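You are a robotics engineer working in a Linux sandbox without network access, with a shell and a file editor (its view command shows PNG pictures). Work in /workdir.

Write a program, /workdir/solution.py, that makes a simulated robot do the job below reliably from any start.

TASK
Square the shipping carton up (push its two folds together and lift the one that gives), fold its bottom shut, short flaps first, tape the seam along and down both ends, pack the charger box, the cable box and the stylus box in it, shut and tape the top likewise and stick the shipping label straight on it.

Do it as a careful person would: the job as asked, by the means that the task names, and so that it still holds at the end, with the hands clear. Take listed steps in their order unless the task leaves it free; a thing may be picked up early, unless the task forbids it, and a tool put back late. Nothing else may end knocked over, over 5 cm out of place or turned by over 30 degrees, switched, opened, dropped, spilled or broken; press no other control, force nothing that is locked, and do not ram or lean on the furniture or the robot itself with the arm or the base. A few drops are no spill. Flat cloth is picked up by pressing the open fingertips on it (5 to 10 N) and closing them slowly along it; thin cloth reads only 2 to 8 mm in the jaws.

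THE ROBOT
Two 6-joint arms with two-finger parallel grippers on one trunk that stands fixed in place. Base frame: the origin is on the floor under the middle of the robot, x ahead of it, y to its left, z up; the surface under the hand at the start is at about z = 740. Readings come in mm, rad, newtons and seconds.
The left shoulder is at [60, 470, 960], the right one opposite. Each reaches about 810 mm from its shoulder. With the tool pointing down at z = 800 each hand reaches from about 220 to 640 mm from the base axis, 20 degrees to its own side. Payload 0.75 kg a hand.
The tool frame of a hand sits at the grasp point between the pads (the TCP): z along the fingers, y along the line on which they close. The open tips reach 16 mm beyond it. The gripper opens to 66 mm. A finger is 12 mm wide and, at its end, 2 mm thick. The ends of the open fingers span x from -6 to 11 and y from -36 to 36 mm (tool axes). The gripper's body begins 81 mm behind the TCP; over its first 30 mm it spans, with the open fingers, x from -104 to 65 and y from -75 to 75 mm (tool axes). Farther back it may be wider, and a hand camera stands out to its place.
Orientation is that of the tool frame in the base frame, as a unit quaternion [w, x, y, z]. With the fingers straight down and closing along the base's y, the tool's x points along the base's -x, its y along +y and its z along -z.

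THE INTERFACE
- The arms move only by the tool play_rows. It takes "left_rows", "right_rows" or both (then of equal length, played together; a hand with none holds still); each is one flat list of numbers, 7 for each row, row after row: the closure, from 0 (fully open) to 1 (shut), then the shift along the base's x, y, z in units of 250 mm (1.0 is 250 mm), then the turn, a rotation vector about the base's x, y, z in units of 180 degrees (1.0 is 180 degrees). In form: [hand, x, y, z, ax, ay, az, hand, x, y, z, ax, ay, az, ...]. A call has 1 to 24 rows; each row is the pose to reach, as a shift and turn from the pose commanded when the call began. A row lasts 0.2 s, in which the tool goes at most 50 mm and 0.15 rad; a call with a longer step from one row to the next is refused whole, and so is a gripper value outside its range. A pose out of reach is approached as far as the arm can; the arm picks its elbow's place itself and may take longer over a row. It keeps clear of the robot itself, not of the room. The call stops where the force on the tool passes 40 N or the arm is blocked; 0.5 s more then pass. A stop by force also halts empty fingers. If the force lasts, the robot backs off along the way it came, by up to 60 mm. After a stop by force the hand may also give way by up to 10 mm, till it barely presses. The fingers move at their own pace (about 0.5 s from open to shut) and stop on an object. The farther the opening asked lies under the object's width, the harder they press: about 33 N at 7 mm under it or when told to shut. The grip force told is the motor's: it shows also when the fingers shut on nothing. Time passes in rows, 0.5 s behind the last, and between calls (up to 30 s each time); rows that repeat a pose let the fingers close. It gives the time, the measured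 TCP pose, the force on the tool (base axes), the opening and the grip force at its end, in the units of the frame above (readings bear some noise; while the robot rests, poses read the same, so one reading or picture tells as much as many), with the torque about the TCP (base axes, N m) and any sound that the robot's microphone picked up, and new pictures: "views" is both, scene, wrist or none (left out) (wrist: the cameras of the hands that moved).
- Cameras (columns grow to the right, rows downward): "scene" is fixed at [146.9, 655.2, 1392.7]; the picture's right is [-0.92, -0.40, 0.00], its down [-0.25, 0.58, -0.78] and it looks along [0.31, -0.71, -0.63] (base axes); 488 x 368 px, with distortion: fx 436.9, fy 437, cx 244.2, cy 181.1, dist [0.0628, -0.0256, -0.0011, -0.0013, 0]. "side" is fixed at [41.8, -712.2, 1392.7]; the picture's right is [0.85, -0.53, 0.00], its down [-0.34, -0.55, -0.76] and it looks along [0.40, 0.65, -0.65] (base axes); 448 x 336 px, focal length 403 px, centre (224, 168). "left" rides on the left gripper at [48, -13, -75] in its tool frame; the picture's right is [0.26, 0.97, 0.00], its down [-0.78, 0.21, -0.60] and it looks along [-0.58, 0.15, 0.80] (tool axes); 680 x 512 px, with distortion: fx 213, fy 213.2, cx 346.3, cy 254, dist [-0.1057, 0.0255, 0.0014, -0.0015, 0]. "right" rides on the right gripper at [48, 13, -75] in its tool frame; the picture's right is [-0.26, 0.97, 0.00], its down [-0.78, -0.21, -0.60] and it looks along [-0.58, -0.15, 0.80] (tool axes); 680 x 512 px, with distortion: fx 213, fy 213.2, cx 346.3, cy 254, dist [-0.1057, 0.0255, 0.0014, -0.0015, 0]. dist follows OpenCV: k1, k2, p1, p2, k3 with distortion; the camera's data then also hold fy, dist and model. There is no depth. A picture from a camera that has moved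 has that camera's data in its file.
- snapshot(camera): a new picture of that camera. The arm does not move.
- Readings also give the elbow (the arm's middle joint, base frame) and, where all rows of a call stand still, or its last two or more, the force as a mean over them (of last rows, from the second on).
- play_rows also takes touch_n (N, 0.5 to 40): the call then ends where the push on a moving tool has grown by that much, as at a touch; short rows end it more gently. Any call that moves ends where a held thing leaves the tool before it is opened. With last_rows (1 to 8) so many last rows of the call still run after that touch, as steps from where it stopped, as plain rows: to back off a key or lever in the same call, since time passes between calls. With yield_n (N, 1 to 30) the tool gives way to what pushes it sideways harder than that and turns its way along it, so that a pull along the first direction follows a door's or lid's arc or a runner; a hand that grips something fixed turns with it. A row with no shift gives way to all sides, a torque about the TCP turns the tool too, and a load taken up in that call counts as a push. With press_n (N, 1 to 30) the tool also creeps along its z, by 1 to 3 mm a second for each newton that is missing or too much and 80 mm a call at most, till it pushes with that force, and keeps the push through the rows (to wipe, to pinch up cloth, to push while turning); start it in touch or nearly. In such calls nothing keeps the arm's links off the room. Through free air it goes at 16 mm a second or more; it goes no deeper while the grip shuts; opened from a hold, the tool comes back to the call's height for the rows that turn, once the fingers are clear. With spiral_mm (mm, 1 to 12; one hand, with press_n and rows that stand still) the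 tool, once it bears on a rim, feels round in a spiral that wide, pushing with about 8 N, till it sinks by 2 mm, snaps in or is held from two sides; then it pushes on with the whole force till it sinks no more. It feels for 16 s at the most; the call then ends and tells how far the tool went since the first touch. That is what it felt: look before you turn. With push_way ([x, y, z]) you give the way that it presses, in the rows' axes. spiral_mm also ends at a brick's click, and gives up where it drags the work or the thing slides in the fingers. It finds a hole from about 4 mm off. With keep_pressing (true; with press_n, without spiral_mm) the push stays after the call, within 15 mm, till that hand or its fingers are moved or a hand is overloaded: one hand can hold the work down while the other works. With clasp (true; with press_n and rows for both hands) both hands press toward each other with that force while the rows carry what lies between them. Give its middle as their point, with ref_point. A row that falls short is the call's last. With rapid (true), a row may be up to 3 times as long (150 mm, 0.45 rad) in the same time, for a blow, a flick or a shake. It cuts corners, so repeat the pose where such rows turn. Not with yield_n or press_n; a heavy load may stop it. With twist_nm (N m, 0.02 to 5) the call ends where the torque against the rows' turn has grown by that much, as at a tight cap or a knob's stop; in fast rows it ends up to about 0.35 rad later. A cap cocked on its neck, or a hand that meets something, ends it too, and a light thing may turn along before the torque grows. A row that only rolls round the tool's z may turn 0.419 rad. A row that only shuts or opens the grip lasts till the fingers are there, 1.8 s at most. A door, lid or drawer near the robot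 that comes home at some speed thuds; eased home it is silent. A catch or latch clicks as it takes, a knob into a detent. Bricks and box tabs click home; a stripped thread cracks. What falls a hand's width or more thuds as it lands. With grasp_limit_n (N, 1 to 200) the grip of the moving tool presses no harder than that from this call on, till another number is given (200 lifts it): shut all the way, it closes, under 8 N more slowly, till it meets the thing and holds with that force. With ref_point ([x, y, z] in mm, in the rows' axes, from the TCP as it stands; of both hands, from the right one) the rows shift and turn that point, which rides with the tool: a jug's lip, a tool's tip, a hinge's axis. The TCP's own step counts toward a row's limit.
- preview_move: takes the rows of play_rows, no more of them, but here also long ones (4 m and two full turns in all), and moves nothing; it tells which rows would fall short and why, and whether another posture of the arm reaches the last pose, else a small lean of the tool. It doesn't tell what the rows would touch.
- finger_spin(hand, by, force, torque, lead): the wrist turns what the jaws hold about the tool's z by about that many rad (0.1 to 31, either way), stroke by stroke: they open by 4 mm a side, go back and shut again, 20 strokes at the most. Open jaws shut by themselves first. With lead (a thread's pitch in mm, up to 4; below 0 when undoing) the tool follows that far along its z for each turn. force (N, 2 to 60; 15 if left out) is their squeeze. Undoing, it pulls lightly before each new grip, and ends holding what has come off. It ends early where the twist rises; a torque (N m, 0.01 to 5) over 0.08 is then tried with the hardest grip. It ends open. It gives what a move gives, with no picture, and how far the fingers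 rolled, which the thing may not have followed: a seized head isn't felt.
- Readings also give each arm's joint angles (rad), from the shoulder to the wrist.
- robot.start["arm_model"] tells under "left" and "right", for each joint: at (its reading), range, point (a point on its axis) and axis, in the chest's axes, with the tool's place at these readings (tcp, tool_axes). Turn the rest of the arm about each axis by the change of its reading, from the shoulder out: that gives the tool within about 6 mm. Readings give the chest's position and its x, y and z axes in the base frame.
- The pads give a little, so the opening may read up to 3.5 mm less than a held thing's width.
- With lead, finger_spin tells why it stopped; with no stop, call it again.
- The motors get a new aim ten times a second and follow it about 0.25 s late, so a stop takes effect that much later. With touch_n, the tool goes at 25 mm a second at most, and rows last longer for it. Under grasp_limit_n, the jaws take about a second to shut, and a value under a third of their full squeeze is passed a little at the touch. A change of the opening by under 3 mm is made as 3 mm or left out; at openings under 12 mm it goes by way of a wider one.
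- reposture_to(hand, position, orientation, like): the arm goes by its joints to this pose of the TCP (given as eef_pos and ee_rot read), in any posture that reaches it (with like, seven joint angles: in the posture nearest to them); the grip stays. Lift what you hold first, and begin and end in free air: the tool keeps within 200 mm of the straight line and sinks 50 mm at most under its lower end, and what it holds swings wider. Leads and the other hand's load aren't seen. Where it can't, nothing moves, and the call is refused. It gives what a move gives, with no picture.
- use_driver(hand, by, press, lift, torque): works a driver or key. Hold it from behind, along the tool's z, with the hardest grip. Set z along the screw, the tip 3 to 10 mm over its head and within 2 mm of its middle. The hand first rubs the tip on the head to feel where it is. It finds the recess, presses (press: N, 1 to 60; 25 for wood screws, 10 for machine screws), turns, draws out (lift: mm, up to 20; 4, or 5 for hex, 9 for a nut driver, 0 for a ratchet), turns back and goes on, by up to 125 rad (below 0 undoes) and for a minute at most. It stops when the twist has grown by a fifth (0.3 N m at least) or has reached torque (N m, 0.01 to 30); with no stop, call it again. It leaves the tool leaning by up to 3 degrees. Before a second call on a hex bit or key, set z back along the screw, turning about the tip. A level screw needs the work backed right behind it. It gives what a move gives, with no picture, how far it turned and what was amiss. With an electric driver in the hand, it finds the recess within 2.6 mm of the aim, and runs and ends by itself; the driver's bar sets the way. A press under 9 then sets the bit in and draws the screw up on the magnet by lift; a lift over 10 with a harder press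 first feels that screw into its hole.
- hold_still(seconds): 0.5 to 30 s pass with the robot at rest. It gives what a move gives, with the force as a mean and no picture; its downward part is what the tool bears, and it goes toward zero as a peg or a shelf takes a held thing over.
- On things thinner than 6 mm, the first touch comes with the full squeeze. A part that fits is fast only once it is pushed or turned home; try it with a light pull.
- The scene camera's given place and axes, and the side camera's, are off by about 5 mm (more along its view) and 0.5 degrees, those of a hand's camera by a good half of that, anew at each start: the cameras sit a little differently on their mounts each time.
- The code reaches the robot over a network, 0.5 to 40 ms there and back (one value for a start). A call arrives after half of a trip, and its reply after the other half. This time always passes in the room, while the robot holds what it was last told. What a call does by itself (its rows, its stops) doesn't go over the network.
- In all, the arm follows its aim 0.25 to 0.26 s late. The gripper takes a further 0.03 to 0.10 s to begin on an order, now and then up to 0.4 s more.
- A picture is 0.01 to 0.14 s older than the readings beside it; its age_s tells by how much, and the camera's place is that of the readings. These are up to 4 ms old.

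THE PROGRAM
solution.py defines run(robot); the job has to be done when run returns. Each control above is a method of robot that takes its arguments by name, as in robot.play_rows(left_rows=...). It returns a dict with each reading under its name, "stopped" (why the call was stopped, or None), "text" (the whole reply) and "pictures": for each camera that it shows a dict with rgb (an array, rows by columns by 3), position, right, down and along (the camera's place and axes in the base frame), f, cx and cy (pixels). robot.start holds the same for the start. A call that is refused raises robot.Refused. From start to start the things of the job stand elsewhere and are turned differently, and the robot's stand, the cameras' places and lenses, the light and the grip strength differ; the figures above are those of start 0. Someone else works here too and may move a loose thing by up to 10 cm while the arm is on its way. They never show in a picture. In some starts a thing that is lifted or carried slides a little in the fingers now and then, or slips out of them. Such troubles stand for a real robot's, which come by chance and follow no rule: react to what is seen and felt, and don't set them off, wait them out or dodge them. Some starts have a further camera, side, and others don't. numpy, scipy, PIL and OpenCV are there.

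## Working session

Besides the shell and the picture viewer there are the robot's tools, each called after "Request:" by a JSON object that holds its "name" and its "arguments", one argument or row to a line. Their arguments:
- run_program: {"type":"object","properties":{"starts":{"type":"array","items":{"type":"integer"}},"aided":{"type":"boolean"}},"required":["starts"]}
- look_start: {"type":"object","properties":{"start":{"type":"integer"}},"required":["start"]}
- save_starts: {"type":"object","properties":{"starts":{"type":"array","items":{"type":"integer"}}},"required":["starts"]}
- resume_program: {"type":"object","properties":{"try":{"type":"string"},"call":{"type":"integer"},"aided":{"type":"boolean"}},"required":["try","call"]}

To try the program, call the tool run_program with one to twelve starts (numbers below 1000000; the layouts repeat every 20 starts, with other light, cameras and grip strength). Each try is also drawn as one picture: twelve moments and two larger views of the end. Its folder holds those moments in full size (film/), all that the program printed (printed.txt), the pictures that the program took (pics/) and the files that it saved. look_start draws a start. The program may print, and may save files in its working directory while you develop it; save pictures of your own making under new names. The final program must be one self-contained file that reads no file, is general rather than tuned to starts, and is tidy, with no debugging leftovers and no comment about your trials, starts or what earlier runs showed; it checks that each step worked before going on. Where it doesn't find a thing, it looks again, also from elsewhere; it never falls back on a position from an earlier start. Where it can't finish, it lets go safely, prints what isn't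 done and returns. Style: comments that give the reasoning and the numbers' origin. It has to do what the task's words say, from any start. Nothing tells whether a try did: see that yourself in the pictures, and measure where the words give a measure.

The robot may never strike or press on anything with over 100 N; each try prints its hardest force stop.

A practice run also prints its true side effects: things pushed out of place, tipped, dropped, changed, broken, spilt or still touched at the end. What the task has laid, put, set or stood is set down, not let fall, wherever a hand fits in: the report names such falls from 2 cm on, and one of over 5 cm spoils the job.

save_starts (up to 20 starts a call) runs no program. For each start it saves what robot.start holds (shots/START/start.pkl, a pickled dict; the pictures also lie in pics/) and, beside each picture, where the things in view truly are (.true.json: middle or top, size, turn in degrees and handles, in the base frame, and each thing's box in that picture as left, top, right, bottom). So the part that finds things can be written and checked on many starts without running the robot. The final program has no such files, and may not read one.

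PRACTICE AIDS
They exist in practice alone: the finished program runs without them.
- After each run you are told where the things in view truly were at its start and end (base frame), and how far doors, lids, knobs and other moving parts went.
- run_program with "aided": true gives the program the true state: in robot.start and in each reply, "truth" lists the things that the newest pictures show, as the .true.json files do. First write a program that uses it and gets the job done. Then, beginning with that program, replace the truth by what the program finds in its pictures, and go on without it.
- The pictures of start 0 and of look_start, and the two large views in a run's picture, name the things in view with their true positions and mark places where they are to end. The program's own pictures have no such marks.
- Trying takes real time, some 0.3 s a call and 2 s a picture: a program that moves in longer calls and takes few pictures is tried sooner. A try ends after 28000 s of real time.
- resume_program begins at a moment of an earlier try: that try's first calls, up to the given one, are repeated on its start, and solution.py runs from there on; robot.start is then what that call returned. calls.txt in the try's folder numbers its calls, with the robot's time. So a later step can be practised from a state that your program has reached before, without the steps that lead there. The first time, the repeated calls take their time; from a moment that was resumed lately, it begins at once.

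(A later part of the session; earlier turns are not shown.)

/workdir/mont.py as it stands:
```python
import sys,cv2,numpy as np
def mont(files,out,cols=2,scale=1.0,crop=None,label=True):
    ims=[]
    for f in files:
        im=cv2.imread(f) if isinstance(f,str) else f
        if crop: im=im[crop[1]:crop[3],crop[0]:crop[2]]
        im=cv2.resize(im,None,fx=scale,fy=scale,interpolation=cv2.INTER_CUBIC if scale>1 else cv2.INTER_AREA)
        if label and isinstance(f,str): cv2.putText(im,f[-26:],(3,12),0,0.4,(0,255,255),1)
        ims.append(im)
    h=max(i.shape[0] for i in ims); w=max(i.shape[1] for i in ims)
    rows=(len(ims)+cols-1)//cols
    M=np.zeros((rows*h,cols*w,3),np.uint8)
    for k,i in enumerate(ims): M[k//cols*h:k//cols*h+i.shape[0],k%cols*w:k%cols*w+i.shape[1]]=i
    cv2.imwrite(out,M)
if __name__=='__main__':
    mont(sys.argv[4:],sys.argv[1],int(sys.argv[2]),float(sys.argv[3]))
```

```bash
cd /workdir; cat src/70_form.py
```

```text
# --------------------------------------------------------- squaring the carton

def lying(flat):
    """The squared carton's frame where the flat one lay: its front wall stays on the table."""
    return flat @ shift(0, 75, WIDE / 2 + BOARD) @ turn(EY, -90)


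def pin_runs(flat):
    """The left hand's shut tips come down beside the left fold and slide into its notch."""
    return [[flat @ tipped(p, -90, dip, roll) for p in ((0, 195, 80), (0, 191, 0.5), (0, 185, 0.5))]
            for dip in (45, 48) for roll in (90, -90)]


def scoop(flat, side, angle, inward=0.0, up=0.0):
    """The right hand's lower fingertip in the right fold's notch, the right wall raised by this angle."""
    a, radius = np.radians(angle), np.interp(angle, (70, 90), (150, 146))
    tip = (0, -36 - radius * np.cos(a) + inward, 3.7 + radius * np.sin(a) + up)
    return flat @ tipped(tip, 90, np.interp(angle, (0, 90, 135), (62, 39.5, 66.5)), 90 * side, (4, -33 * side, 16))


def scoop_runs(flat, start=2):
    return [[scoop(flat, side, start, -14, 70)] + [scoop(flat, side, angle) for angle in np.linspace(start, 134, 6)]
            for side in (1, -1)]


def flap_hold(carton, dip, aside, s):
    """The right hand's pinch on the far flap."""
    return (carton.flap(FAR) @ shift(0, 0, 58) @ turn(EY, dip) @ turn(EX, aside) @ aim((0, 0, 0), -EZ, s * EX)
            @ pose(-vec(*CONTACT)))


def lift_runs(frame, site, skew=0.0, height=STANDING):
    """The right hand pinches the lying carton's upper flap and stands the carton up, its middle at this height."""
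    steps = np.linspace(0, 1, 10)
    way = [blend(frame, moved(site, height * EZ), s) for s in steps]
    for step, a in zip(way, steps * np.pi / 2):
        step[2, 3] = TABLE + height * np.sin(a) + (WIDE / 2 + 1) * np.cos(a)
    # The flap has play in the fingers, so the hand leads by 16 degrees to get the carton over its dead centre.
    runs = [[flap_hold(Carton(f, skew), lead, aside, side) for f, lead in zip(way + way[-1:], [16] * 10 + [0])]
            for aside in (-10, 0, 10, 30) for side in (1, -1)]
    return [[run[0] @ shift(0, 0, -45)] + run + [moved(run[-1], 35 * EZ)] for run in runs]


def zones(flat, site):
    """The parts of the table that the squaring and the later work need."""
    return [block(flat, (290, 400, 100)), block(flat, (190, 640, 100)), block(site, (270, 480, 100))]


def drag(job, goal):
    """Slide the flat carton with both fingertips of the right hand pressed on it."""
    rig, flat = job.rig, job.flat
    holds = [aim((0, y, 10), turn(EX, lean)[:3, :3] @ -EZ, s * EX) @ shift(0, 0, -16)
             for y in (-30, -60) for lean in (0, 20) for s in (1, -1)]
    rig.grip({"right": 66})
    hold = holds[rig.approach("right", [[moved(flat @ h, 60 * EZ), flat @ h, goal @ h] for h in holds], ("carton", "table"))]
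    rig.move({"right": [moved(flat @ hold, 10 * EZ), moved(flat @ hold, -5 * EZ)]}, 60)
    rig.line({"right": moved(goal @ hold, -5 * EZ)}, 60)
    rig.move({"right": moved(rig.arms["right"].goal, 70 * EZ)})
    job.lay_flat(goal)


def open_up(job, start):
    """Push the folds together and lift the right one, from the angle at which the right wall stands. The creases
    spring back by about 45 degrees, so the wall is taken on to 134 degrees, which is as far as it goes."""
    rig, flat, (left, right) = job.rig, job.flat, job.rig.arms.values()

    def pin(inward, up=-6):
        return flat @ shift(0, -inward, up) @ inv(flat) @ touching

    def tip():
        return at(inv(flat) @ right.tool, (4, -33 * side, 16))

    def apart():
        return np.linalg.norm((at(inv(flat) @ left.tool, (4, 0, 16)) - tip())[1:])

    def gives(height):
        """The fold's edge is 7 mm high, and only a push near its hinge starts the walls apart."""
        rig.move({"left": [pin(1)] * 2, "right": [scoop(flat, side, 2, -9, 5), scoop(flat, side, 2, -4)]}, 50)
        rig.settle("right")
        up = 0
        for _ in range(10):
            rig.move({"right": scoop(flat, side, 2, 1, up)}, blocked=True)
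            if abs(height - tip()[2]) < 0.5:
                break
            up += height - tip()[2]
        # 20 and 9 mm of overlap make about 19 N.
        rig.move({"left": pin(9), "right": scoop(flat, side, 2, 20, up)}, 40, blocked=True)
        before = apart(); print('   pushed', tip(), 'up %.1f apart %.1f' % (up, before))
        if before < 360:
            return False
        rising = [scoop(flat, side, angle, inward) for angle, inward in ((5, 20), (10, 19), (16, 16), (23, 13))]
        free = rig.line({"right": rising}, 40); print('   lifted', tip(), 'apart %.1f' % apart()); st('23')
        # At 23 degrees the folds are 7 mm nearer; a carton that only rose as a plank keeps its length.
        if free and 3.5 < before - apart() < 14:
            return True
        rig.move({"left": [pin(1)] * 2, "right": [scoop(flat, side, 10, 4), scoop(flat, side, 2, -3)]}, 40)
        return False

    rig.grip({"left": 0, "right": 66}, grasp_limit_n=FIRM)
    runs = pin_runs(flat)
    above, beside, touching = runs[rig.approach("left", runs, ("carton", "flaps", "table"))]
    rig.move({"left": [beside, pin(-6)]})
    side = (1, -1)[rig.approach("right", scoop_runs(flat, start), ("carton", "flaps", "table", "arm"), -3)]
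    if start > 12:
        rig.move({"left": pin(3), "right": scoop(flat, side, start, -10)})
        rig.settle("right")
        rig.move({"right": scoop(flat, side, start, 8)}, 40)
    elif not any(gives(height) for height in (9.3, 10.6, 8.0)):
        raise Failed("the fold does not give")
    angles = np.linspace(max(start + 5, 30), 90, 7)
    rig.move({"left": [pin(3)] * 7, "right": [scoop(flat, side, angle, 7) for angle in angles]}, 50); st('90')
    rig.move({"left": [pin(-15, 3), pin(-30, 20), pin(-150, 130)]})
    rig.move({"right": [scoop(flat, side, angle, 5) for angle in (100, 110, 120, 128, 134)]}, 50, rest=20); st("134")
    rig.move({"right": [scoop(flat, side, angle, 5) for angle in range(130, 79, -10)] + [scoop(flat, side, 75, -50, 30)]}, 70)
    job.set_carton(Carton(lying(flat), -8))


def stand_up(job):
    rig, height = job.rig, TOP if job.upright else STANDING
    park(rig, "left")
    runs = lift_runs(job.carton.frame, job.site, job.carton.skew, height)
    rig.grip({"right": 24})
    run = runs[rig.approach("right", runs, ("carton", "flaps"))]
    rig.move({"right": run[1]})
    rig.settle("right")
    rig.grip({"right": 0})
    rig.move({"right": run[2:-1]})
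    rig.grip({"right": 24})
    rig.move({"right": run[-1]})
    job.carton.frame = moved(job.site, height * EZ)
    job.set_carton(job.carton)


def true_up(job):
    """The right hand draws the carton to the site by its far flap, and the left one pushes the near wall till the
    corners are right: friction in the creases keeps the walls wherever they are put, some 12 degrees about square."""
    rig, carton = job.rig, job.carton
    far = Carton(moved(job.site, (carton.frame[2, 3] - TABLE) * EZ)).wall(FAR)

    def placed(skew):
        there = Carton(far @ inv(Carton(np.eye(4), skew).wall(FAR)), skew)
        there.flaps = carton.flaps
        return there

    runs = [[hold @ shift(0, 0, -50), hold, flap_hold(placed(carton.skew), 0, aside, s)]
            for aside in (10, 30) for s in (1, -1) for hold in [flap_hold(carton, 0, aside, s)]]
    rig.grip({"left": 0, "right": 40})
    _, hold, there = runs[rig.approach("right", runs, ("carton", "flaps"))]
    rig.move({"right": hold})
    rig.grip({"right": 0})
    rig.move({"right": there}, 60)
    rig.settle("right")
    job.set_carton(placed(carton.skew))
    if carton.skew < -2:
        runs = [[tipped(at(placed(skew).wall(LEFT), (BOARD / 2 + 2, 52, 20)), yaw_of(job.site) - 80, dip, roll, (2, 0, 14))
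                 for skew in (carton.skew - 14, 1)] for dip in (25, 35, 45) for roll in (0, 90, -90, 180)]
        clear, square_ = runs[rig.approach("left", runs, ("carton", "flaps"))]
        rig.move({"left": [square_, square_, clear]}, 50)
    rig.grip({"right": 16})
    rig.move({"right": there @ shift(0, 0, -50)})
    job.set_carton(placed(0))


# ------------------------------------------------------------------ the flaps

def pushers(carton, side, angles):
    """Runs in which the fingertips follow a flap through these angles, on the face that they push."""
    inward = angles[-1] > angles[0]
    headings, dips = {LEFT: ((-90,), (35, 45, 55)), RIGHT: ((90,), (45, 55)),
                      NEAR: ((-70, -55) if inward else (-95, -80), (35, 45)),
                      FAR: ((100, 115, 135) if inward else (85, 70), (45, 55, 65))}[side]
    rolls = (0, 180) if side % 2 else (0, 90, -90, 180)
    # The long flaps are pushed toward their left ends, where the left hand reaches.
    along = 0 if side % 2 else 45 if inward else 25
    face = (BOARD / 2 + 2, 0, 55) if inward else (-BOARD / 2 - 2, 0, 60)
    runs = [[tipped(at(carton.flap(side, angle=a), face) + along * carton.frame[:3, 1],
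                    yaw_of(carton.frame) + carton.skew + heading, dip, roll, (2, 0, 14)) for a in angles]
            for heading, dip, roll in itertools.product(headings, dips, rolls)]
    return [[moved(run[0], 45 * EZ)] + run for run in runs]


def push_flaps(job, sides, angle, rest, dwell=1):
    """Two opposite flaps at once, so that the light carton stays put. They come to rest at about rest degrees.
    At the ends the jaws are open, which keeps the carton from turning away."""
    rig, carton, ends = job.rig, job.carton, LEFT in sides
    now = carton.flaps[UPPER_FLAPS, list(sides)]
    angles = np.linspace(now.min() - 15 if angle > 0 else now.max() + 20, angle, 14)
    rig.grip(dict.fromkeys(HANDS, 66 * ends))
    job.set_carton(carton, sides)
    runs = {}
    for hand, side in zip(HANDS, sides):
        options = pushers(carton, side, angles)
        runs[hand] = options[rig.approach(hand, options, ("carton", "flaps", "worked flaps", "arm"), -8)]
    rig.move({hand: run[1] for hand, run in runs.items()})
    rig.move({hand: run[2:] for hand, run in runs.items()}, 70)
    if angle > 0:
        rig.insist(*HANDS)
    cs(carton,'pushed',job.upright)
    rig.robot.hold_still(seconds=dwell)
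    back = int(np.argmin(np.abs(angles - (rest - 25 * np.sign(angle))))) + 1
    rig.move({hand: run[:back - 1:-1] + [moved(run[back], 60 * EZ)] for hand, run in runs.items()}, 90)
    carton.flaps[UPPER_FLAPS, list(sides)] = rest
    job.set_carton(carton)


def crease(job, side, opening):
    """Pinch a short flap against its wall from above. Card keeps some 60 % of a fold, and a short flap that
    stands up jams the long ones, so it has to go to about 150 degrees once."""
    rig, carton = job.rig, job.carton
    park(rig, "left")
    start = carton.flaps[UPPER_FLAPS, side] - 15
    # The inner fingertip follows the flap's arc, so that it need not slide; the outer one clears the wall.
    tips = [at(inv(carton.wall(side)) @ carton.flap(side, angle=a), (BOARD / 2, 0, 50))
            for a in np.linspace(min(start, 60), 140, 8)]
    runs = [[carton.wall(side) @ pose(p) @ turn(EY, -lean) @ aim((0, 0, 0), -EZ, s * EX) @ shift(-2, s * 32, -15)
             for p in [tips[0] + 50 * EZ] + tips] for lean in (0, 10) for s in (1, -1)]
    rig.grip({"right": 62})
    run = runs[rig.approach("right", runs, ("carton", "flaps"))]
    rig.move({"right": run[1:]}, 80); cs(carton,'down',job.upright)
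    rig.grip({"right": opening}); cs(carton,'pinched',job.upright)
    rig.robot.hold_still(seconds=12)
    rig.grip({"right": 62})
    rig.move({"right": run[:3:-1] + [moved(run[4], 70 * EZ)]}, 80)
    carton.flaps[UPPER_FLAPS, side] = 90
    job.set_carton(carton)


def astray(job):
    """Is the carton skew, or too far from the site for the hands?"""
    off = inv(job.site) @ job.carton.frame
    return job.carton.skew < -3.5 or np.hypot(*off[:2, 3]) > 20 or abs(yaw_of(off)) > 6


def fold_shut(job):
    """Short flaps first, then the long ones, which stay half shut."""
    rig, opening = job.rig, {LEFT: 25, RIGHT: 25}
    for _ in range(12):
        sight_carton(job)
        flaps = job.carton.flaps[UPPER_FLAPS]
        side = min((LEFT, RIGHT), key=lambda k: flaps[k])
        if min(flaps[NEAR], flaps[FAR]) > 40 and flaps[side] > 70:
            return
        if astray(job):
            true_up(job)
        elif flaps[side] < 85 and max(flaps[NEAR], flaps[FAR]) > 4:
            push_flaps(job, (NEAR, FAR), -35, -8)
        elif flaps[side] < 35:
            push_flaps(job, (LEFT, RIGHT), 96, 52, dwell=2)
        elif flaps[side] < 85:
            crease(job, side, opening[side])
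            opening[side] = max(opening[side] - 6, 13)
        else:
            push_flaps(job, (NEAR, FAR), 90, 50, dwell=4)
    raise Failed("the flaps are not folded in")


def splay(job):
    """Bend the long flaps outward, since the hand's body is as wide as the carton."""
    for angle in (-54, -62, -70, None):
        sight_carton(job)
        if job.carton.flaps[UPPER_FLAPS, [NEAR, FAR]].max() < -17:
            return
        if angle:
            push_flaps(job, (NEAR, FAR), angle, 0.58 * (angle + 11), dwell=2)
    raise Failed("the long flaps do not stay open")


# ------------------------------------------------------------ turning it over

def pin_down(job, point):
    """The left hand's shut tips press on this point of the carton's frame, so that the table's friction holds it.
    The wrist is the softer the flatter the hand lies; these overlaps make about 15 N."""
    rig, point = job.rig, at(job.carton.frame, point)
    runs = [[tipped(point + z * EZ, heading, dip, roll) for z in (50, -overlap)]
            for heading, dip, overlap in ((-20, 35, 30), (-20, 45, 24), (-30, 55, 17)) for roll in (0, 90)]
    rig.grip({"left": 0})
    rig.move({"left": runs[rig.approach("left", runs, ("carton", "flaps"), -5)][1]}, 60)


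def let_go(job):
    job.rig.move({"left": moved(job.rig.arms["left"].goal, 90 * EZ)})
    park(job.rig, "left")


def tipping_runs(carton, end):
    """The right hand pinches the near lower flap by its right end and lays the carton on its far wall."""
    way = [blend(carton.frame, end, s) for s in np.linspace(0, 1, 10)]
    for step, a in zip(way, np.linspace(0, np.pi / 2, 10)):
        step[2, 3] = TABLE + STANDING * np.cos(a) + (WIDE / 2 + BOARD) * np.sin(a)
    runs = [[step @ tipped((-(WIDE + BOARD) / 2, 17 - LONG / 2, 32 - STANDING), 90, dip, 0, CONTACT) for step in way]
            for dip in (30, 35, 40)]
    return [[run[0] @ shift(0, 0, -45)] + run + [run[-1] @ shift(0, 0, -45)] for run in runs]


def lay_down(job):
    """Only the fingers' pads hold card; their tips slide on it. So the carton is turned by a flap, in two quarter
    turns. The inner finger has to push the short flap aside, and the left hand holds the carton while it goes in and out."""
    rig = job.rig
    pin_down(job, (-58, 75, TOP))
    sight_carton(job, ["right"])
    # Turned a little to the right, the lying carton offers its flap where the wrist clears the shoulder.
    end = moved(job.site, vec(55, 0, WIDE / 2 + BOARD)) @ turn(EZ, -15) @ turn(EY, 90)
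    runs = tipping_runs(job.carton, end)
    rig.grip({"right": 24})
    run = runs[rig.approach("right", runs, ("carton", "flaps"))]
    rig.move({"right": run[1]}, 40)
    rig.insist("right"); cs(job.carton,'in')
    rig.grip({"right": 0}); cs(job.carton,'pinched')
    let_go(job)
    rig.move({"right": run[2:-1]}, 70); st('tip')
    carton = Carton(end @ turn(EY, 180), -job.carton.skew)
    carton.flaps[LOWER_FLAPS] = 90
    job.upright = True
    job.set_carton(carton)
    pin_down(job, (WIDE / 2 + BOARD, 85, 0)); st('pinned')
    rig.grip({"right": 14}); st('open')
    rig.move({"right": run[-1]}, 60); st('out')
    let_go(job)


def turn_over(job):
    lay_down(job)
    sight_carton(job)
    stand_up(job)
```

```bash
cd /workdir; cat src/80_tape.py src/85_label.py src/90_run.py
```

```text
# ----------------------------------------------------------------- the taping
# The gun's frame, as it lies: origin in the middle of its outline, x toward the roller, z up.

ROLLER, HANDLE = vec(142, -50, 0), vec(-73, -17.5, 0)
GUN_BALLS = np.array([(38, 10, 0, 60), (143, -47, -12, 14), (143, -47, 12, 14), (100, -20, 0, 30),
                      (-140, -17, 0, 20), (-110, -17, 0, 20), (-80, -17, 0, 20)], float)
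TOP, END = RIM[FAR] + BOARD / 2, LONG / 2 + BOARD
# The gun can turn about the line between the fingertips. The arm reaches the whole track with the gun
# upright and the fingers leaning 40 to 60 degrees from it.
LEAN = 50


def raised(gun, elevation, lean):
    """The tool at the handle of a gun that is raised about its roller's end."""
    grip = at(turn(EY, elevation, (150, 0, -29)), HANDLE)
    return gun @ tipped(grip, 0, 90 - lean, 0, CONTACT)


def lean_of(hold):
    return np.degrees(np.arctan2(hold[0, 0], hold[2, 0]))


def set_hold(job, hold):
    job.hold = hold
    job.rig.arms["right"].load = np.c_[at(hold, GUN_BALLS[:, :3]), GUN_BALLS[:, 3]]


def take_gun(job):
    """Grip the handle from above and lift it; the gun turns in the fingers till it hangs."""
    rig = job.rig
    rig.grip({"right": 50}, grasp_limit_n=FIRM)
    for _ in range(3):
        before = job.gun
        rig.approach("right", [[moved(raised(before, 0, 0), z * EZ) for z in (90, 0)]], ("gun", "table"), -5)
        sight_gun(job)
        if gap(before, job.gun)[0] < 20:
            break
    grip = raised(job.gun, 0, 0)
    rig.move({"right": [moved(grip, z * EZ) for z in (90, 35)]})
    rig.settle("right")
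    rig.move({"right": grip}, 60)
    rig.settle("right")
    rig.grip({"right": 0})
    del rig.things["gun"]
    rig.move({"right": [moved(grip, 100 * EZ), grip @ shift(0, 0, -280) @ turn(EY, -15)]})
    set_hold(job, inv(raised(np.eye(4), 60, 0)) @ turn(EY, 60, (150, 0, -29)))
    hang(job)


def hang(job):
    """Tilt the hand and ease the grip by stages, so that the gun sinks toward plumb without swinging through.
    At 10 N it stops some 10 degrees short; at 7 N it would slide."""
    rig, wanted = job.rig, LEAN - 8 * job.upright
    tilt = wanted + 7
    for _ in range(6):
        rig.move({"right": tipped((job.site[0, 3] + 10, -500, TABLE + 300), 0, 90 - tilt, 0, CONTACT)})
        for limit in (22, 15, 10.5, FIRM):
            rig.grip({"right": 0}, rest=2, grasp_limit_n=limit)
        sight_hold(job)
        lack = wanted - lean_of(job.hold)
        if abs(lack) < 10:
            return
        tilt = np.clip(tilt + 0.7 * lack, 20, 80)
    raise Failed("the tape gun does not hang right")


def return_gun(job):
    rig = job.rig
    steps = [(70, 60), (60, 54), (45, 42), (30, 28), (15, 12), (5, 3), (0, 0)]
    run = [moved(raised(job.gun, *steps[0]), 50 * EZ)] + [raised(job.gun, *step) for step in steps]
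    rig.move({"right": [tipped((job.site[0, 3] + 10, -500, TABLE + 330), 0, 90 - LEAN, 0, CONTACT), run[0]]})
    rig.settle("right")
    rig.move({"right": run[1:]}, 70)
    rig.grip({"right": 50})
    rig.arms["right"].load = np.zeros((0, 4))
    rig.move({"right": moved(run[-1], 90 * EZ)})
    job.put_gun(job.gun)


def track(job, y, z, tilt, twist=0):
    """The tool pose that has the roller's axle over the seam at y, z above the top; the tape trails to the left.
    At tilt 0 the gun is upright; more leans its handle to the right. A twist of the hand about the handle
    presses the roller to the right."""
    return (job.carton.frame @ shift(0, y, TOP + z) @ turn(EX, tilt) @ pose(rot=np.column_stack([-EZ, EY, EX]))
            @ pose(-ROLLER) @ turn(EZ, -twist, HANDLE) @ inv(job.hold))


def roller_at(job):
    return at(inv(job.carton.frame) @ job.rig.arms["right"].tool @ job.hold, ROLLER) - TOP * EZ


def heard(job, sound):
    return sound in (job.rig.reply.get("heard") or "")


def roll(job, steps, speed=45):
    """Go through (y, z, tilt) steps; True if tape was heard coming off the roll."""
    job.rig.move({"right": [track(job, *step) for step in steps]}, speed)
    watch_gun(job, steps[-1])
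    return heard(job, "rip")


def steer(job, y, z, tilt):
    """Bring the roller, free of the carton, to a place: the gun has play in the fingers and the tape pulls.
    Gives what has to be added to the command."""
    extra = np.zeros(3)
    for _ in range(4):
        job.rig.move({"right": moved(track(job, y, z, tilt), job.carton.frame[:3, :3] @ extra)}, 80)
        sight_hold(job)
        watch_gun(job, ('steer', y, z, tilt))
        lack = vec(0, y, z) - roller_at(job)
        if np.abs(lack).max() < 4:
            break
        extra += job.carton.frame[:3, :3].T @ (job.rig.arms["right"].goal[:3, 3] - job.rig.arms["right"].tool[:3, 3]) - extra
    return extra


def hold_flaps(job):
    """The left hand's open fingertips press both long flaps shut, near the left end."""
    rig = job.rig
    runs = [[job.carton.frame @ tipped((0, 70, TOP + z), -90, dip, roll_) for z in (75, 0)]
            for dip in (40, 45) for roll_ in (0, 180)]
    rig.grip({"left": 66})
    shut = runs[rig.approach("left", runs, ("carton", "flaps"))][1]
    # The wrist is soft: 22 mm of overlap make about 10 N.
    rig.move({"left": moved(shut, -22 * EZ)}, 60)
    job.carton.flaps[UPPER_FLAPS, [NEAR, FAR]] = 90
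    job.set_carton(job.carton)


def along_top(job, start, tilt):
    """The tape's drag keeps the roller some 30 mm behind the hand, so the last stretch goes by sight."""
    roll(job, np.linspace((start, -4, tilt), (-END + 4, -4, 10), 4)[1:])
    sight_hold(job)
    roll(job, [(-END - 2, -4, 10)])


def down_right_end(job):
    roll(job, [(-END - 10, 18, 15), *np.linspace((-END - 24, 14, 25), (-END - 26, 4, 78), 7)], 80)
    _, dy, dz = steer(job, -END - 21, -4, 78)
    roll(job, [(-END + 2 + dy, -4 + dz, 78)])
    roll(job, [(-END + 2 + dy, -50 + dz, 78)])
    # The tape parts when the gun is tipped and drawn away.
    for away in (130, 170, 210):
        roll(job, [(-END - away, -45, 40)], 70)
        if heard(job, "snap"):
            break
    roll(job, [(-END - 110, 60, 20)], 100)


def up_left_end(job):
    roll(job, [(0, 60, 0), (END + 40, 35, 0)], 120)
    _, dy, dz = steer(job, END + 32, -48, 0)
    pin_down(job, (-58, 75, TOP))
    for twist in range(6, 25, 3):
        if roll(job, [(END + 8 + dy, -48 + dz, 0, twist)]):
            break
    roll(job, [(END + 8 + dy, -48 + dz, 0, twist + 2), (END + 8 + dy, -4 + dz, 0, twist + 2)])
    roll(job, [(END + 8 + dy, 15 + dz, 0, twist + 2), (END - 8 + dy, 15 + dz, 0, twist)])
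    roll(job, [(END - 8 + dy, -4, 0, twist - 3)])
    sight_carton(job, ())


def tape(job):
    """A first strip from the middle frees the left hand; the second runs from end wall to end wall."""
    rig = job.rig
    park(rig, "left")
    take_gun(job)
    sight_carton(job, ["left"])
    hold_flaps(job)
    roll(job, [(-END - 60, 90, 25), (0, 45, 25)], 120)
    steer(job, 0, 30, 25)
    roll(job, [(0, -4, 25)])
    along_top(job, 0, 25)
    down_right_end(job)
    let_go(job)
    sight_carton(job, ["left"])
    park(rig, "left")
    up_left_end(job)
    along_top(job, END - 40, 0)
    down_right_end(job)
    let_go(job)
    return_gun(job)
    sight_carton(job)


# ------------------------------------------------------------------ the label
# Its frame: origin in its middle, x along its length from the end that overhangs the feeder.

LABEL = (114.0, 76.0)


def stick_label(job):
    """Pinch the overhanging end, draw the label off, and lay it along the near flap, the drooping end first."""
    rig, arm = job.rig, job.rig.arms["left"]
    park(rig, "right")
    sight_label(job)
    ways = list(itertools.product((20, 10), (90, -90), (0, -20, -40)))
    pinched = -LABEL[0] / 2 + 15

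    def at_feeder(x, z, dip, roll_, heading):
        return job.label @ tipped((x, 0, z), heading, dip, roll_, (2, 0, 14))

    rig.grip({"left": 20}, grasp_limit_n=FIRM)
    way = ways[rig.approach("left", [[at_feeder(x, z, *w) for x, z in ((-110, 0), (pinched, 0), (-140, 40))] for w in ways],
                            ("label",))]
    sight_label(job, False)
    rig.move({"left": at_feeder(pinched, 0, *way)}, 40)
    rig.settle("left")
    rig.grip({"left": 0})
    rig.move({"left": [at_feeder(-142, 30, *way), at_feeder(-142, 130, *way)]}, 60)
    del rig.things["label"]

    def over_top(y, z, steeper):
        return job.carton.frame @ shift(-38, y, TOP + z) @ turn(EZ, -90) @ turn(EY, steeper + 20 - way[0]) \
            @ tipped((0, 0, 0), way[2], way[0], way[1], (2, 0, 14))

    # Hanging, the far end is 75 mm ahead of the fingers and 60 mm below; lying, it is 99 mm ahead.
    rig.move({"left": over_top(20, 100, 0)})
    sight_held_label(job)
    rig.move({"left": over_top(20, 75, 0)}, 40)
    rig.settle("left")
    for step in ((22, 55, 0), (30, 40, 0), (38, 25, 2), (42, 14, 6)):
        rig.move({"left": over_top(*step)}, 40); watch_label(job, step)
    # The glue holds on to the lower finger, so the right hand pins the label while that is drawn out.
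    runs = [[job.carton.frame @ tipped((-38, y, TOP + z), 90, dip, roll_) for y in (-35, -45, -15, 15, 45) for z in (30, 0, 30)]
            for dip in (60, 70) for roll_ in (0, 180)]
    rig.grip({"right": 44})
    run = runs[rig.approach("right", [run[:3] for run in runs], ("carton", "flaps"))]
    run = [moved(tool, -8 * EZ * (k % 3 == 1)) for k, tool in enumerate(run)]
    rig.move({"right": run[1]}, 50); watch_label(job, 'pinned')
    rig.grip({"left": 8})
    rig.move({"left": [over_top(100, 14, 6), over_top(120, 70, 6)]}, 30); watch_label(job, 'off')
    park(rig, "left")
    rig.move({"right": run[2:]}, 60); watch_label(job, 'pressed')
    sight_carton(job)


# -------------------------------------------------------------- the whole job

BOXES = {"stylus box": (160, 32, 22), "cable box": (96, 45, 24), "charger box": (80, 52, 36)}   # in packing order


class Box:
    def __init__(self, name):
        self.name, self.size, self.frame = name, BOXES[name], None

    def balls(self):
        length, width, _ = self.size
        return np.c_[at(self.frame, np.outer(np.linspace(width - length, length - width, 5) / 2, EX)), np.full(5, width / 2)]


class Job:
    """What is known of the things on the table; it keeps the arms' obstacles in step."""

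    def __init__(self, rig):
        self.rig = rig
        self.boxes = {name: Box(name) for name in BOXES}
        self.upright = False

    def put(self, box, frame):
        box.frame = frame
        self.rig.things[box.name] = [block(frame, box.size)]

    def put_gun(self, frame):
        self.gun = frame
        self.rig.things["gun"] = [block(frame, (110, 110, 58), (38, 10, 0)), block(frame, (130, 55, 58), (90, -32, 0)),
                                  block(frame, (200, 24, 34), (-53, -17.5, 0))]

    def put_label(self, frame):
        self.label = frame
        self.rig.things["label"] = [block(frame, LABEL + (2,))]
        self.rig.things["feeder"] = [block(frame, (118, 120, 75), (26, 0, -37.5))]

    def put_leaflet(self, frame):
        self.rig.things["leaflet"] = [block(frame @ shift(0, s * 48, 133) @ turn(EX, s * 20), (420, 4, 282)) for s in (-1, 1)]

    def lay_flat(self, frame):
        self.flat = frame
        self.rig.things["carton"] = [block(frame, (254, 370, 24))]

    def set_carton(self, carton, worked=()):
        self.carton = carton
        blocks = carton.blocks()
        self.rig.things["carton"] = blocks[:4] + blocks[8:]
        self.rig.things["flaps"] = [blocks[4 + k] for k in range(4) if k not in worked]
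        self.rig.things["worked flaps"] = [blocks[4 + k] for k in worked]

    def holds(self, box):
        return self.upright and np.all(np.abs(at(inv(self.carton.frame), box.frame[:3, 3])) < (WIDE / 2, LONG / 2, TOP))


def squaring_room(job, flat):
    """The least gap that the hands and the carton have while it is squared here and stood up at the site."""
    rig, skip = job.rig, ("carton", "table", "arm", *BOXES)
    corners = [(x, y, 10) for x in (-117, 0, 117) for y in (-175, -60, 60, 175)] + [
        (x, y, z) for x in (-117, 117) for y in (-35, 100, 185, 280) for z in (60, 110, 150)]
    room = clearance(np.c_[at(flat, corners), np.full(len(corners), 10)], rig.blocks(skip))
    if min(at(flat, corners[:12])[:, 0]) < job.front - 20:
        return -np.inf
    for hand, runs, opening in (("left", pin_runs, 0), ("right", scoop_runs, 66),
                                ("right", lambda f: lift_runs(lying(f), job.site), 24)):
        room = min(room, rig.best(hand, runs(flat), skip, opening)[2]) if room > 0 else room
    return room


def plan(job):
    """Choose the site, where the carton stands for all later work, and the place where it is squared."""
    job.site = flat_pose(max(385, job.front + 110), -212, 10)
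    places = [job.flat] + sorted((flat_pose(x, y, yaw) for x in range(330, 500, 20) for y in range(-330, -150, 20)
                                  for yaw in (-10, 0, 10)), key=lambda f: np.dot(gap(f, job.flat), (1, 150)))
    for need in (12, 3):
        for place in places:
            if squaring_room(job, place) > need:
                return place
    raise Failed("no room to square the carton")


def make_room(job):
    place = plan(job)
    print('site', job.site[:2, 3], 'flat', job.flat[:2, 3], yaw_of(job.flat), 'place', place[:2, 3], yaw_of(place))
    clear_away(job, zones(place, job.site) + zones(job.flat, job.site)[:1])
    for _ in range(4):
        sight_flat(job)
        if squaring_room(job, job.flat) > 2:
            return clear_away(job, zones(job.flat, job.site))
        park(job.rig, "left")
        drag(job, place)
    raise Failed("the flat carton did not come to its place")


def square(job):
    open_up(job, 2)
    sight_carton(job)


def finish(job):
    for hand in HANDS:
        park(job.rig, hand)


STEPS = [("finding the things", survey), ("making room", make_room), ("squaring the carton", square), ("standing it up", stand_up),
         ("folding the bottom shut", fold_shut), ("taping the bottom", tape), ("turning it over", turn_over),
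         ("opening the top", splay), ("packing", pack), ("folding the top shut", fold_shut), ("taping the top", tape),
         ("labelling", stick_label), ("clearing the hands", finish)]
```

```bash
cd /workdir; cat exp/aid.py exp/h.py exp/go.py go ld.py; head -40 runs/077_start0/out.txt
```

```text
def survey_views(rig):
    views = []
    for hand, spots in (("right", ((330, -270, 80), (620, -250, 55), (420, -590, 80))),
                        ("left", ((300, 40, 88), (520, 40, 65), (380, 300, 85)))):
        for x, y, dip in spots:
            gaze(rig, hand, vec(x, y, TABLE), (0, 20 * SIDE[hand]), (dip,), 340 if dip > 60 else 420, (0, 180))
            views.append(look(rig, hand))
        park(rig, hand)
    return views + [look(rig, name) for name in rig.fixed]


def carton_views(job, hands):
    middle = at(job.carton.frame, (0, 0, 25))
    for hand in hands:
        gaze(job.rig, hand, middle, np.array((65, 80)) * SIDE[hand], (45,), 320)
    return look_round(job.rig)


DATA=[]
def record(job,kind,views,**k):
    g=job.rig; V=[]
    for v in views:
        d={a:b for a,b in vars(v).items() if a not in('rgb','log','free')}; d['png']=cv2.imencode('.png',v.rgb.astype(np.uint8))[1]; d['fpng']=cv2.imencode('.png',v.free)[1]; V.append(d)
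    J={a:b for a,b in vars(job).items() if a not in('rig','boxes','carton')}
    with open('data.pkl','ab') as f: pickle.dump(dict(k,kind=kind,n=g.robot.n,views=V,job=J,boxes={n:dict(vars(b)) for n,b in job.boxes.items()},carton=dict(vars(job.carton)) if hasattr(job,'carton') else None,
        arms={h:dict(vars(g.arms[h])) for h in HANDS},things=g.things,fixed=g.fixed,truth=g.robot.truth),f)
def truth_of(job,n): return job.rig.robot.truth[n]
def survey(job):
    g=job.rig
    g.things['unknown']=[block(shift(400,0,TABLE),(1000,2000,180)),block(shift(780,-200,TABLE),(500,1200,540))]
    flat,views=calibrate(g); job.lay_flat(flat); record(job,'survey',views+survey_views(g)); del g.things['unknown']
    T=g.robot.truth
    for b in job.boxes.values(): job.put(b,tpose(b.name))
    job.put_gun(tpose('red tape gun')@shift(0,2,0)); job.put_label(tpose('shipping label')@turn(EZ,90))
    F=tpose('leaflet'); F[2,3]=TABLE; job.put_leaflet(F)
    job.front=min(at(F,(0,0,0))[0]-490,min(b.balls()[:,0].min()-15 for b in job.boxes.values())); job.left_edge=300
    print('flat',flat[:2,3],yaw_of(flat),'front',job.front,'gun',job.gun[:2,3],yaw_of(job.gun),'label',job.label[:2,3],yaw_of(job.label),'leaflet',F[:2,3],yaw_of(F))
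def sight_box(job,hand,box):
    record(job,'box',[look(job.rig,hand)],box=box.name); t=truth_of(job,box.name)
    if t['n']!=job.rig.robot.n: print('   box not seen'); return False
    F=tpose(box.name); job.put(box,min((F,F@turn(EZ,180)),key=lambda f:gap(f,box.frame)[1])); return True
def sight_held_box(job,hand,box,grasp):
    record(job,'held box',[look(job.rig,hand)],box=box.name,grasp=grasp); t=truth_of(job,box.name); a=job.rig.arms[hand]
    d=at(inv(a.tool@inv(grasp)),t['centre']); print('   held',box.name,d.round(),'tilt',t['tilt'],'w',a.width)
    return shift(*-d)@grasp if np.abs(d).max()<25 else None
def find_box(job,box):
    for h in HANDS: park(job.rig,h)
    record(job,'find box',look_round(job.rig),box=box.name); print('   find',truth_of(job,box.name)); job.put(box,tpose(box.name))
def sight_flat(job):
    park(job.rig,'left'); gaze(job.rig,'right',job.flat[:3,3],(0,20),(80,),330,(0,180))
    record(job,'flat',look_round(job.rig)); F=flat_now()@shift(0,1,0); print('   flat off',at(inv(job.flat),F[:3,3]).round(),round(yaw_of(F)-yaw_of(job.flat))); job.lay_flat(F)
def sight_carton(job,hands=HANDS):
    V=carton_views(job,hands); c=cs(job.carton,'sight',job.upright,len(V)); record(job,'carton',V,hands=hands,true=dict(vars(c))); job.set_carton(c)
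def sight_gun(job):
    record(job,'gun',[look(job.rig,'right')]); job.put_gun(tpose('red tape gun')@shift(0,2,0))
def sight_hold(job):
    V=look_round(job.rig); record(job,'hold',V,true=true_gun()); set_hold(job,inv(job.rig.arms['right'].tool)@true_gun())
    if job.rig.arms['right'].goal[1,3]<-470 and job.rig.arms['right'].goal[2,3]>1030: print('   lean %.0f'%lean_of(job.hold),at(job.hold,HANDLE).round())
def sight_label(job,move=True):
    if move: gaze(job.rig,'left',job.label[:3,3],(-20,-50),(65,),170,(0,180,90,-90))
    record(job,'label',[look(job.rig,'left')]); job.put_label(tpose('shipping label')@turn(EZ,90))
def sight_held_label(job):
    record(job,'held label',look_round(job.rig))
def watch(job,tag):
    c=job.carton; t=job.rig.robot.truth; st(tag)
def watch_gun(job,tag): ts(job.carton,str(tuple(x if isinstance(x,str) else int(x) for x in tag)),job.upright)
def watch_label(job,tag):
    g=job.rig; t=g.robot.truth['shipping label']; a=g.arms['left']; c=true_carton(job.carton,True)
    print('#%d'%g.robot.n,tag,'e',offset(a.goal,a.tool)[:3].round(),'label',(at(inv(c.frame),t['centre'])-(0,0,TOP)).round(),'yaw',t['yaw']-round(yaw_of(c.frame)),'tilt',t['tilt'],np.array(t['foot_top_z'])-845,c.frame[:2,3].round())

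import pickle,sys,json,time
np.set_printoptions(precision=1,suppress=True,linewidth=200)
class Rec:
    def __init__(s,robot): s.robot=robot; s.start=robot.start; s.log=[]; s.n=0; s.truth={}; s.upd(robot.start); s.Refused=robot.Refused
    def upd(s,r):
        for t in r.get('truth') or []:
            o=s.truth.get(t['name'])
            if o and RIG and t['name'] in('shipping carton','red tape gun','shipping label','label feeder','leaflet',*BOXES) and np.linalg.norm(np.subtract(t['centre'],o['centre']))>15 and abs(t['centre'][2]-o['centre'][2])<3 and 'right_eef_pos' in r and min(r['left_opening'],r['right_opening'])>-1 and min(np.linalg.norm(np.subtract(r[h+'_eef_pos'],t['centre'])) for h in HANDS)>(0 if t['name']!='shipping carton' else 0) and t['foot_top_z'][0]<745+75*('label' in t['name']): print('  #%d SLID'%s.n,t['name'],o['centre'],o['yaw'],'->',t['centre'],t['yaw'],'since',o['n'])
            s.truth[t['name']]=dict(t,n=s.n)
    def __getattr__(s,k):
        def f(**a):
            r=getattr(s.robot,k)(**a); s.n+=1; s.upd(r); d=dict(r); d.pop('pictures',None); d['n']=s.n; d['call']=k
            if RIG: d['err']={h:RIG[0].arms[h].error.copy() for h in HANDS}
            s.log.append(d)
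            if r.get('stopped'): print('  #%d STOP'%s.n,r['stopped'])
            for l in r['text'].split('\n'):
                if ('reach' in l or not l.startswith(('t:','heard','left','right','chest','truth','stopped','stops so far'))) and l.strip() and k!='snapshot': print('  #%d'%s.n,l[:200])
            return r
        return f
RIG=[]
def DOWN(*p): return aim(p,-EZ,EY)
def st(tag=''):
    g=RIG[0]; T=g.robot.truth; o='#%d %s'%(g.robot.n,tag)
    for h in HANDS:
        a=g.arms[h]; e=offset(a.goal,a.tool); o+=f" {h[0]}{a.tool[:3,3].round().astype(int)} e{e[:3].round().astype(int)} F{a.force.round().astype(int)} w{a.width:.0f}"
    c=T.get('shipping carton'); P='shipping carton '
    w=lambda n: '%d'%T[P+n]['now']+('' if T[P+n]['n']==g.robot.n else '?') if P+n in T else '-'
    if c: o+=f" C {np.array(c['centre']).astype(int)} y{c['yaw']:.0f} t{c['tilt']}{'' if c['n']==g.robot.n else '?'} wall {w('left wall')},{w('right wall')}"+''.join(' '+e[0]+':'+','.join(w(s+' '+e+' flap') for s in('left','right','front','back')) for e in('bottom','top'))
    print(o)
def snap(*cams):
    for c in cams or ('scene',): RIG[0].robot.snapshot(camera=c)
def save(**k):
    g=RIG[0]; pickle.dump(dict(k,arms={h:dict(vars(g.arms[h])) for h in HANDS},things=g.things,fixed=g.fixed,n=g.robot.n+BASE[0],truth=g.robot.truth),open('state_%d.pkl'%(g.robot.n+BASE[0]),'wb')); print('saved at',g.robot.n+BASE[0])
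BASE=[0]
def run(robot):
    R=Rec(robot); R.start=dict(R.start,pictures=R.start.get('pictures') or {}); g=Rig(R); RIG.append(g); so=sys.stdout; sys.stdout=open('out.txt','w'); S={}
    if STATE:
        S=pickle.loads(STATE); g.things=S['things']; g.fixed=S.get('fixed',g.fixed); BASE[0]=S['n']
        for k,t in S['truth'].items(): R.truth.setdefault(k,dict(t,n=-1))
        for h in HANDS:
            vars(g.arms[h]).update(S['arms'][h])
            if 'trim' in S['arms'][h]: del g.arms[h].trim; g.arms[h].sent=g.arms[h].command(g.arms[h].q)
    try: main(g,S)
    except Exception:
        import traceback; traceback.print_exc(file=sys.stdout); print('EXC',file=so)
    finally: sys.stdout.close(); sys.stdout=so; pickle.dump(R.log,open('log.pkl','wb'))
def tpose(name):
    t=RIG[0].robot.truth[name]; return flat_pose(t['centre'][0],t['centre'][1],t['yaw'],t['centre'][2])
def direction(heading,dip): return (turn(EZ,heading)@turn(EY,dip))[:3,0]
def sr(tag=''):
    g=RIG[0]; a=g.arms['right']; e=offset(a.goal,a.tool); print(f"#{g.robot.n} {tag} r{a.tool[:3,3].round().astype(int)} e{e[:3].round().astype(int)} {np.degrees(e[3:]).round()} F{a.force.round().astype(int)} w{a.width:.1f}")
def flat_now():
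    return tpose('shipping carton')@turn(EZ,90)@shift(0,-75,-2)
NAMES={NEAR:'front',FAR:'back',LEFT:'left',RIGHT:'right'}
def true_carton(guess,flipped=False,back=1):
    "fit the carton to the truth of the newest reply"
    R=RIG[0].robot; T={k[16:]:t for k,t in R.truth.items() if k.startswith('shipping carton') and t['n']>R.n-back}
    names={NEAR:'back',FAR:'front',LEFT:'left',RIGHT:'right'} if flipped else NAMES; ends=('top','bottom') if flipped else('bottom','top')
    c=Carton(guess.frame,guess.skew); c.flaps=guess.flaps.copy(); pts=[]
    for k,n in names.items():
        w='' if n=='front' else n+' wall'
        if w in T:
            pts.append((k,None,T[w]['centre']))
            if w: c.skew=(90-T[w]['now'] if n=='back' else T[w]['now']-90)
        for e in(0,1):
            f='%s %s flap'%(n,ends[e])
            if f in T: c.flaps[e,k]=T[f]['now']; pts.append((k,e,T[f]['centre']))
    def res(d):
        c.frame=nudged(guess.frame,d)
        return np.concatenate([(c.wall(k) if e is None else c.flap(k,e)@shift(0,0,38))[:3,3]-p for k,e,p in pts]+[d[3:]*3])
    fit=optimize.least_squares(res,np.zeros(6)); r=res(fit.x); c.misfit=np.abs(r).max()
    return c
def cs(c,tag='',flipped=False,back=1):
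    g=RIG[0]; c=true_carton(c,flipped,back); o='#%d %s'%(g.robot.n,tag)
    for h in HANDS:
        a=g.arms[h]; e=offset(a.goal,a.tool); o+=f" {h[0]} e{e[:3].round().astype(int)} F{a.force.round().astype(int)}"
    print(o,'C',c.frame[:3,3].round().astype(int),np.degrees(rotvec(c.frame)).round().astype(int),'skew %.0f'%c.skew,c.flaps.round().astype(int).tolist(),'mf%.0f'%c.misfit); return c
def true_gun():
    t=RIG[0].robot.truth['red tape gun']; c=np.array(t['centre'],float); h=np.array(t['handles'][0],float); d=unit(c-h)
    z=unit(np.cross(d,RIG[0].arms['right'].tool[:3,1])); x=turn(z,-10.6)[:3,:3]@d; R=np.column_stack([x,np.cross(z,x),z])
    return pose((c+h-R@(-93.5,-17.5,0))/2,R)
def ts(c,tag='',flipped=False):
    g=RIG[0]; heard=g.reply.get('heard'); c=true_carton(c,flipped); G=inv(c.frame)@true_gun(); a=g.arms['right']; e=offset(a.goal,a.tool)
    print('#%d'%g.robot.n,tag,'roller',(at(G,(142,-50,0))-(0,0,52.25)).round(),'phi %.0f lean %.0f'%(np.degrees(np.arctan2(G[1,0],-G[2,0])),np.degrees(np.arcsin(G[0,0]))),'play %.0f'%np.degrees(np.arcsin((inv(a.tool)@true_gun())[1,0])),'e',e[:3].round(),'C',c.frame[:2,3].round(),round(yaw_of(c.frame)),heard or '')
    return c
def checkpoint(job,k):
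    g=job.rig; d={a:b for a,b in vars(job).items() if a not in('rig','boxes','carton')}
    save(step=k,job=d,boxes={n:vars(b) for n,b in job.boxes.items()},carton=vars(job.carton) if hasattr(job,'carton') else None)
def restore(g,S):
    job=Job(g)
    if S:
        vars(job).update(S['job'])
        for n,b in S['boxes'].items(): vars(job.boxes[n]).update(b)
        if S['carton']: job.carton=Carton(None); vars(job.carton).update(S['carton'])
    return job
def main(g,S):
    job=restore(g,S)
    if S: snap()
    for k in range(S.get('step',0),LAST):
        t=time.process_time(); print('==',k,STEPS[k][0]); STEPS[k][1](job); print('   cpu %.0f'%(time.process_time()-t),end=' '); checkpoint(job,k+1)
    snap()
#!/bin/bash
# go LAST [state.pkl] : build the pipeline (steps < LAST) with the harness; SEE=... picks the perception files
cd /workdir
{ cat src/[1-4]*.py ${SEE:-exp/aid.py} src/[6-9]*.py exp/h.py exp/go.py $MORE; echo "LAST=$1"; python3 -c "
import sys
print('STATE=',repr(open(sys.argv[1],'rb').read()) if len(sys.argv)>1 else None)" $2; } > solution.py
python3 -m py_compile solution.py && rm -rf __pycache__
import glob,pickle,json,os
for f in sorted(glob.glob('/workdir/src/[1-5]*.py'))+([] if os.environ.get('REAL') else ['/workdir/exp/aid.py'])+sorted(glob.glob('/workdir/src/[6-9]*.py')): exec(compile(open(f).read(),f,'exec'))
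from mont import mont
np.set_printoptions(precision=2,suppress=True,linewidth=200)
def last(k=1): return sorted(glob.glob('runs/*'))[-k]
def rpose(r,h):
    w,x,y,z=r[h+'_ee_rot']; return pose(r[h+'_eef_pos'],Rotation.from_quat([x,y,z,w]).as_matrix())
def q6(r,h): return np.array(r[h+'_joint angles'])[[0,1,3,4,5,6]]
def things(s):
    T={}
    for f in glob.glob(f'shots/{s}/pics/*.true.json'):
        for t in json.load(open(f))['things']: T[t['name']]=t
    return T
def load(D): return pickle.load(open(D+'/log.pkl','rb'))
def plane(v,T,u0,u1,v0,v1,s=2,grid=20,gain=1.0):
    "picture of the plane z=0 of frame T; columns = T's x, rows = T's y"
    X,Y=np.meshgrid(np.arange(u0,u1,1/s),np.arange(v0,v1,1/s)); P=at(T,np.dstack([X,Y,0*X]))
    im=np.clip(v.sample(v.rgb,v.project(P))*gain,0,255).astype(np.uint8)[:,:,::-1].copy()
    if grid:
        for x in range(-1000,1000,grid):
            if u0<x<u1: im[::3,int((x-u0)*s)]=(0,255,255); cv2.putText(im,str(x),(int((x-u0)*s)+1,10),0,.33,(0,0,255),1)
            if v0<x<v1: im[int((x-v0)*s),::3]=(0,255,255); cv2.putText(im,str(x),(0,int((x-v0)*s)-1),0,.33,(0,0,255),1)
    return im
def views(f):
    out=[]
    for d in pickle.load(open(f,'rb')):
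        v=View.__new__(View); vars(v).update(d); out.append(v)
    return out
def bgr(v): return np.clip(v.rgb,0,255).astype(np.uint8)[:,:,::-1].copy()
exec(open('/workdir/exp/h.py').read().replace('precision=1','precision=1'))
class _R: pass
def replay(D,n):
    "Rig-like state at reply n of run D"
    L=load(D); R=_R(); R.truth={}; R.n=n
    for d in L[:n]:
        for t in d.get('truth') or []: R.truth[t['name']]=dict(t,n=d['n'])
        if 'left_eef_pos' in d: R.start=d
    g=Rig(R); RIG[:]=[g]
    for h in HANDS: g.arms[h].error=L[n-1]['err'][h]
    return g
exec(open('/workdir/exp/go.py').read())
def offline(f):
    S=pickle.load(open(f,'rb')); R=_R(); R.truth=S['truth']; R.n=0; R.start=pickle.load(open('/workdir/shots/0/start.pkl','rb'))
    g=Rig(R); RIG[:]=[g]; g.things=S['things']
    for h in HANDS: vars(g.arms[h]).update(S['arms'][h])
    return restore(g,S)
== 0 finding the things
17 [0.4 2.3 1.  1.1 1.5 1.1 1.  0.4 1.7 0.9 1.5 2.4 1.6 0.9]
   fixed scene [ 0.2 -0.3 -0.1  0.4  0.  -0.1]
   fixed side [ 0.8  2.3 -0.1 -0.3  0.2 -0.4]
flat [ 377.6 -188.3] -2.3891103101796296 front 254.88651662931647 gun [ 548.3 -543.1] 20.0 label [585. 111.] 22.999999999999993 leaflet [ 772. -196.] -91.0
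   cpu 7 saved at 76
== 1 making room
site [ 385. -212.] flat [ 377.6 -188.3] -2.3891103101796296 place [ 430. -190.] 10.0
   carry left stylus box 9 gap 14
   held stylus box [  8. -10.  -2.] tilt 1 w 31.0
   carry left cable box 0 gap 57
   held cable box [-1.  4.  2.] tilt 0 w 43.9
   flat off [-5.  4.  0.] 0
   cpu 3 saved at 112
== 2 squaring the carton
   approach left 3 of 4 gap 35 [ 0.8  0.6  1.6  1.   0.7 -0.1]
   approach right 0 of 2 gap 101 [ 0.   0.2  2.2  0.7  0.9 -0.5]
   pushed [  -4.4 -185.2    7.9] up 11.3 apart 369.8
  #135 STOP stopped in row 3 (left hand): the force on the tool passed its limit at 40 N (the readings are from after the stop); the commanded pose is now the measured one
   lifted [  -1.8 -185.5   10.3] apart 369.7
#135 23 l[392  10 753] e[-1  0  0] F[ 2 -2  0] w0 r[ 370 -348  780] e[0 0 0] F[-1  0  2] w66 C [ 379 -107  742] y-92 t0 wall 2,2 b:0,0,0,0 t:0,0?,0,0
   pushed [   1.  -185.1    9.5] up 8.4 apart 369.9
   lifted [   4.9 -174.1   61. ] apart 363.8
#150 23 l[392  11 753] e[9 9 7] F[-12  26  24] w0 r[ 376 -339  832] e[  4 -12  -2] F[ -6 -15  -4] w66 C [ 379 -107  742] y-92 t0 wall 22,22 b:0,0,0,0 t:0,0?,0,0
#151 90 l[391  12 753] e[7 4 7] F[ 8 -2 -3] w0 r[ 379 -206  930] e[ 3 -2  5] F[-12 -10   8] w66 C [ 377 -107  743] y-93 t1 wall 92,92 b:0,0,0,0 t:0,0?,0,0
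#154 134 l[385 165 879] e[-3  3 -3] F[ 5 -4 -5] w0 r[382 -89 879] e[3 1 2] F[-6 -6  2] w66 C [ 376 -105  742] y-92 t0 wall 134,134 b:0,0,0,0 t:0,0?,0,0
#161 sight l e[-2  2 -3] F[ 1  0 -6] r e[ 2  1 -2] F[ 0  2 -8] C [ 373 -120  818] [ -1 -90  -1] skew -9 [[0, 0, 0, 0], [0, 0, 0, 0]] mf1
   cpu 0 saved at 161
== 3 standing it up
   approach right 5 of 8 gap 8 [ 1.7  0.4  2.3 -1.4  1.4  1.1]
   cpu 0 saved at 173
== 4 folding the bottom shut
#179 sight l e[ 0  0 -3] F[-8  8 -4] r e[ 0 -1 -2] F[14 -3  4] C [ 361 -211  866] [ 0  0 14] skew -16 [[-1, 0, 0, 0], [0, 0, 0, 0]] mf1
   approach right 3 of 4 gap 178 [ 0.3  0.3  1.4  0.5  1.5 -1.6]
   approach left 10 of 12 gap 113 [1.1 0.4 1.7 0.5 0.3 0.9]
#196 sight l e[0 1 1] F[ 0 -2 -5] r e[ 2  1 -2] F[13 -3  4] C [ 383 -212  866] [ 0  0 11] skew -1 [[-1, 0, 0, 0], [0, 0, 1, 0]] mf1
   approach left 2 of 6 gap 163 [ 1.   0.5  1.2  0.4  0.8 -0.6]
   approach right 1 of 4 gap 157 [-0.   0.1  1.8  0.8  1.5  1.2]
#205 pushed l e[ 2 -1 17] F[ 8 -8 15] r e[2 2 4] F[2 1 9] C [ 383 -208  866] [ 0  0 11] skew -2 [[-1, 92, 0, 99], [0, 0, 1, 0]] mf1
#213 sight l e[-1  3 -4] F[ 10 -10   4] r e[ 2  1 -2] F[ 1  1 -7] C [ 383 -209  866] [ 0  0 11] skew -2 [[-1, 52, 0, 55], [0, 0, 1, 0]] mf1
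```

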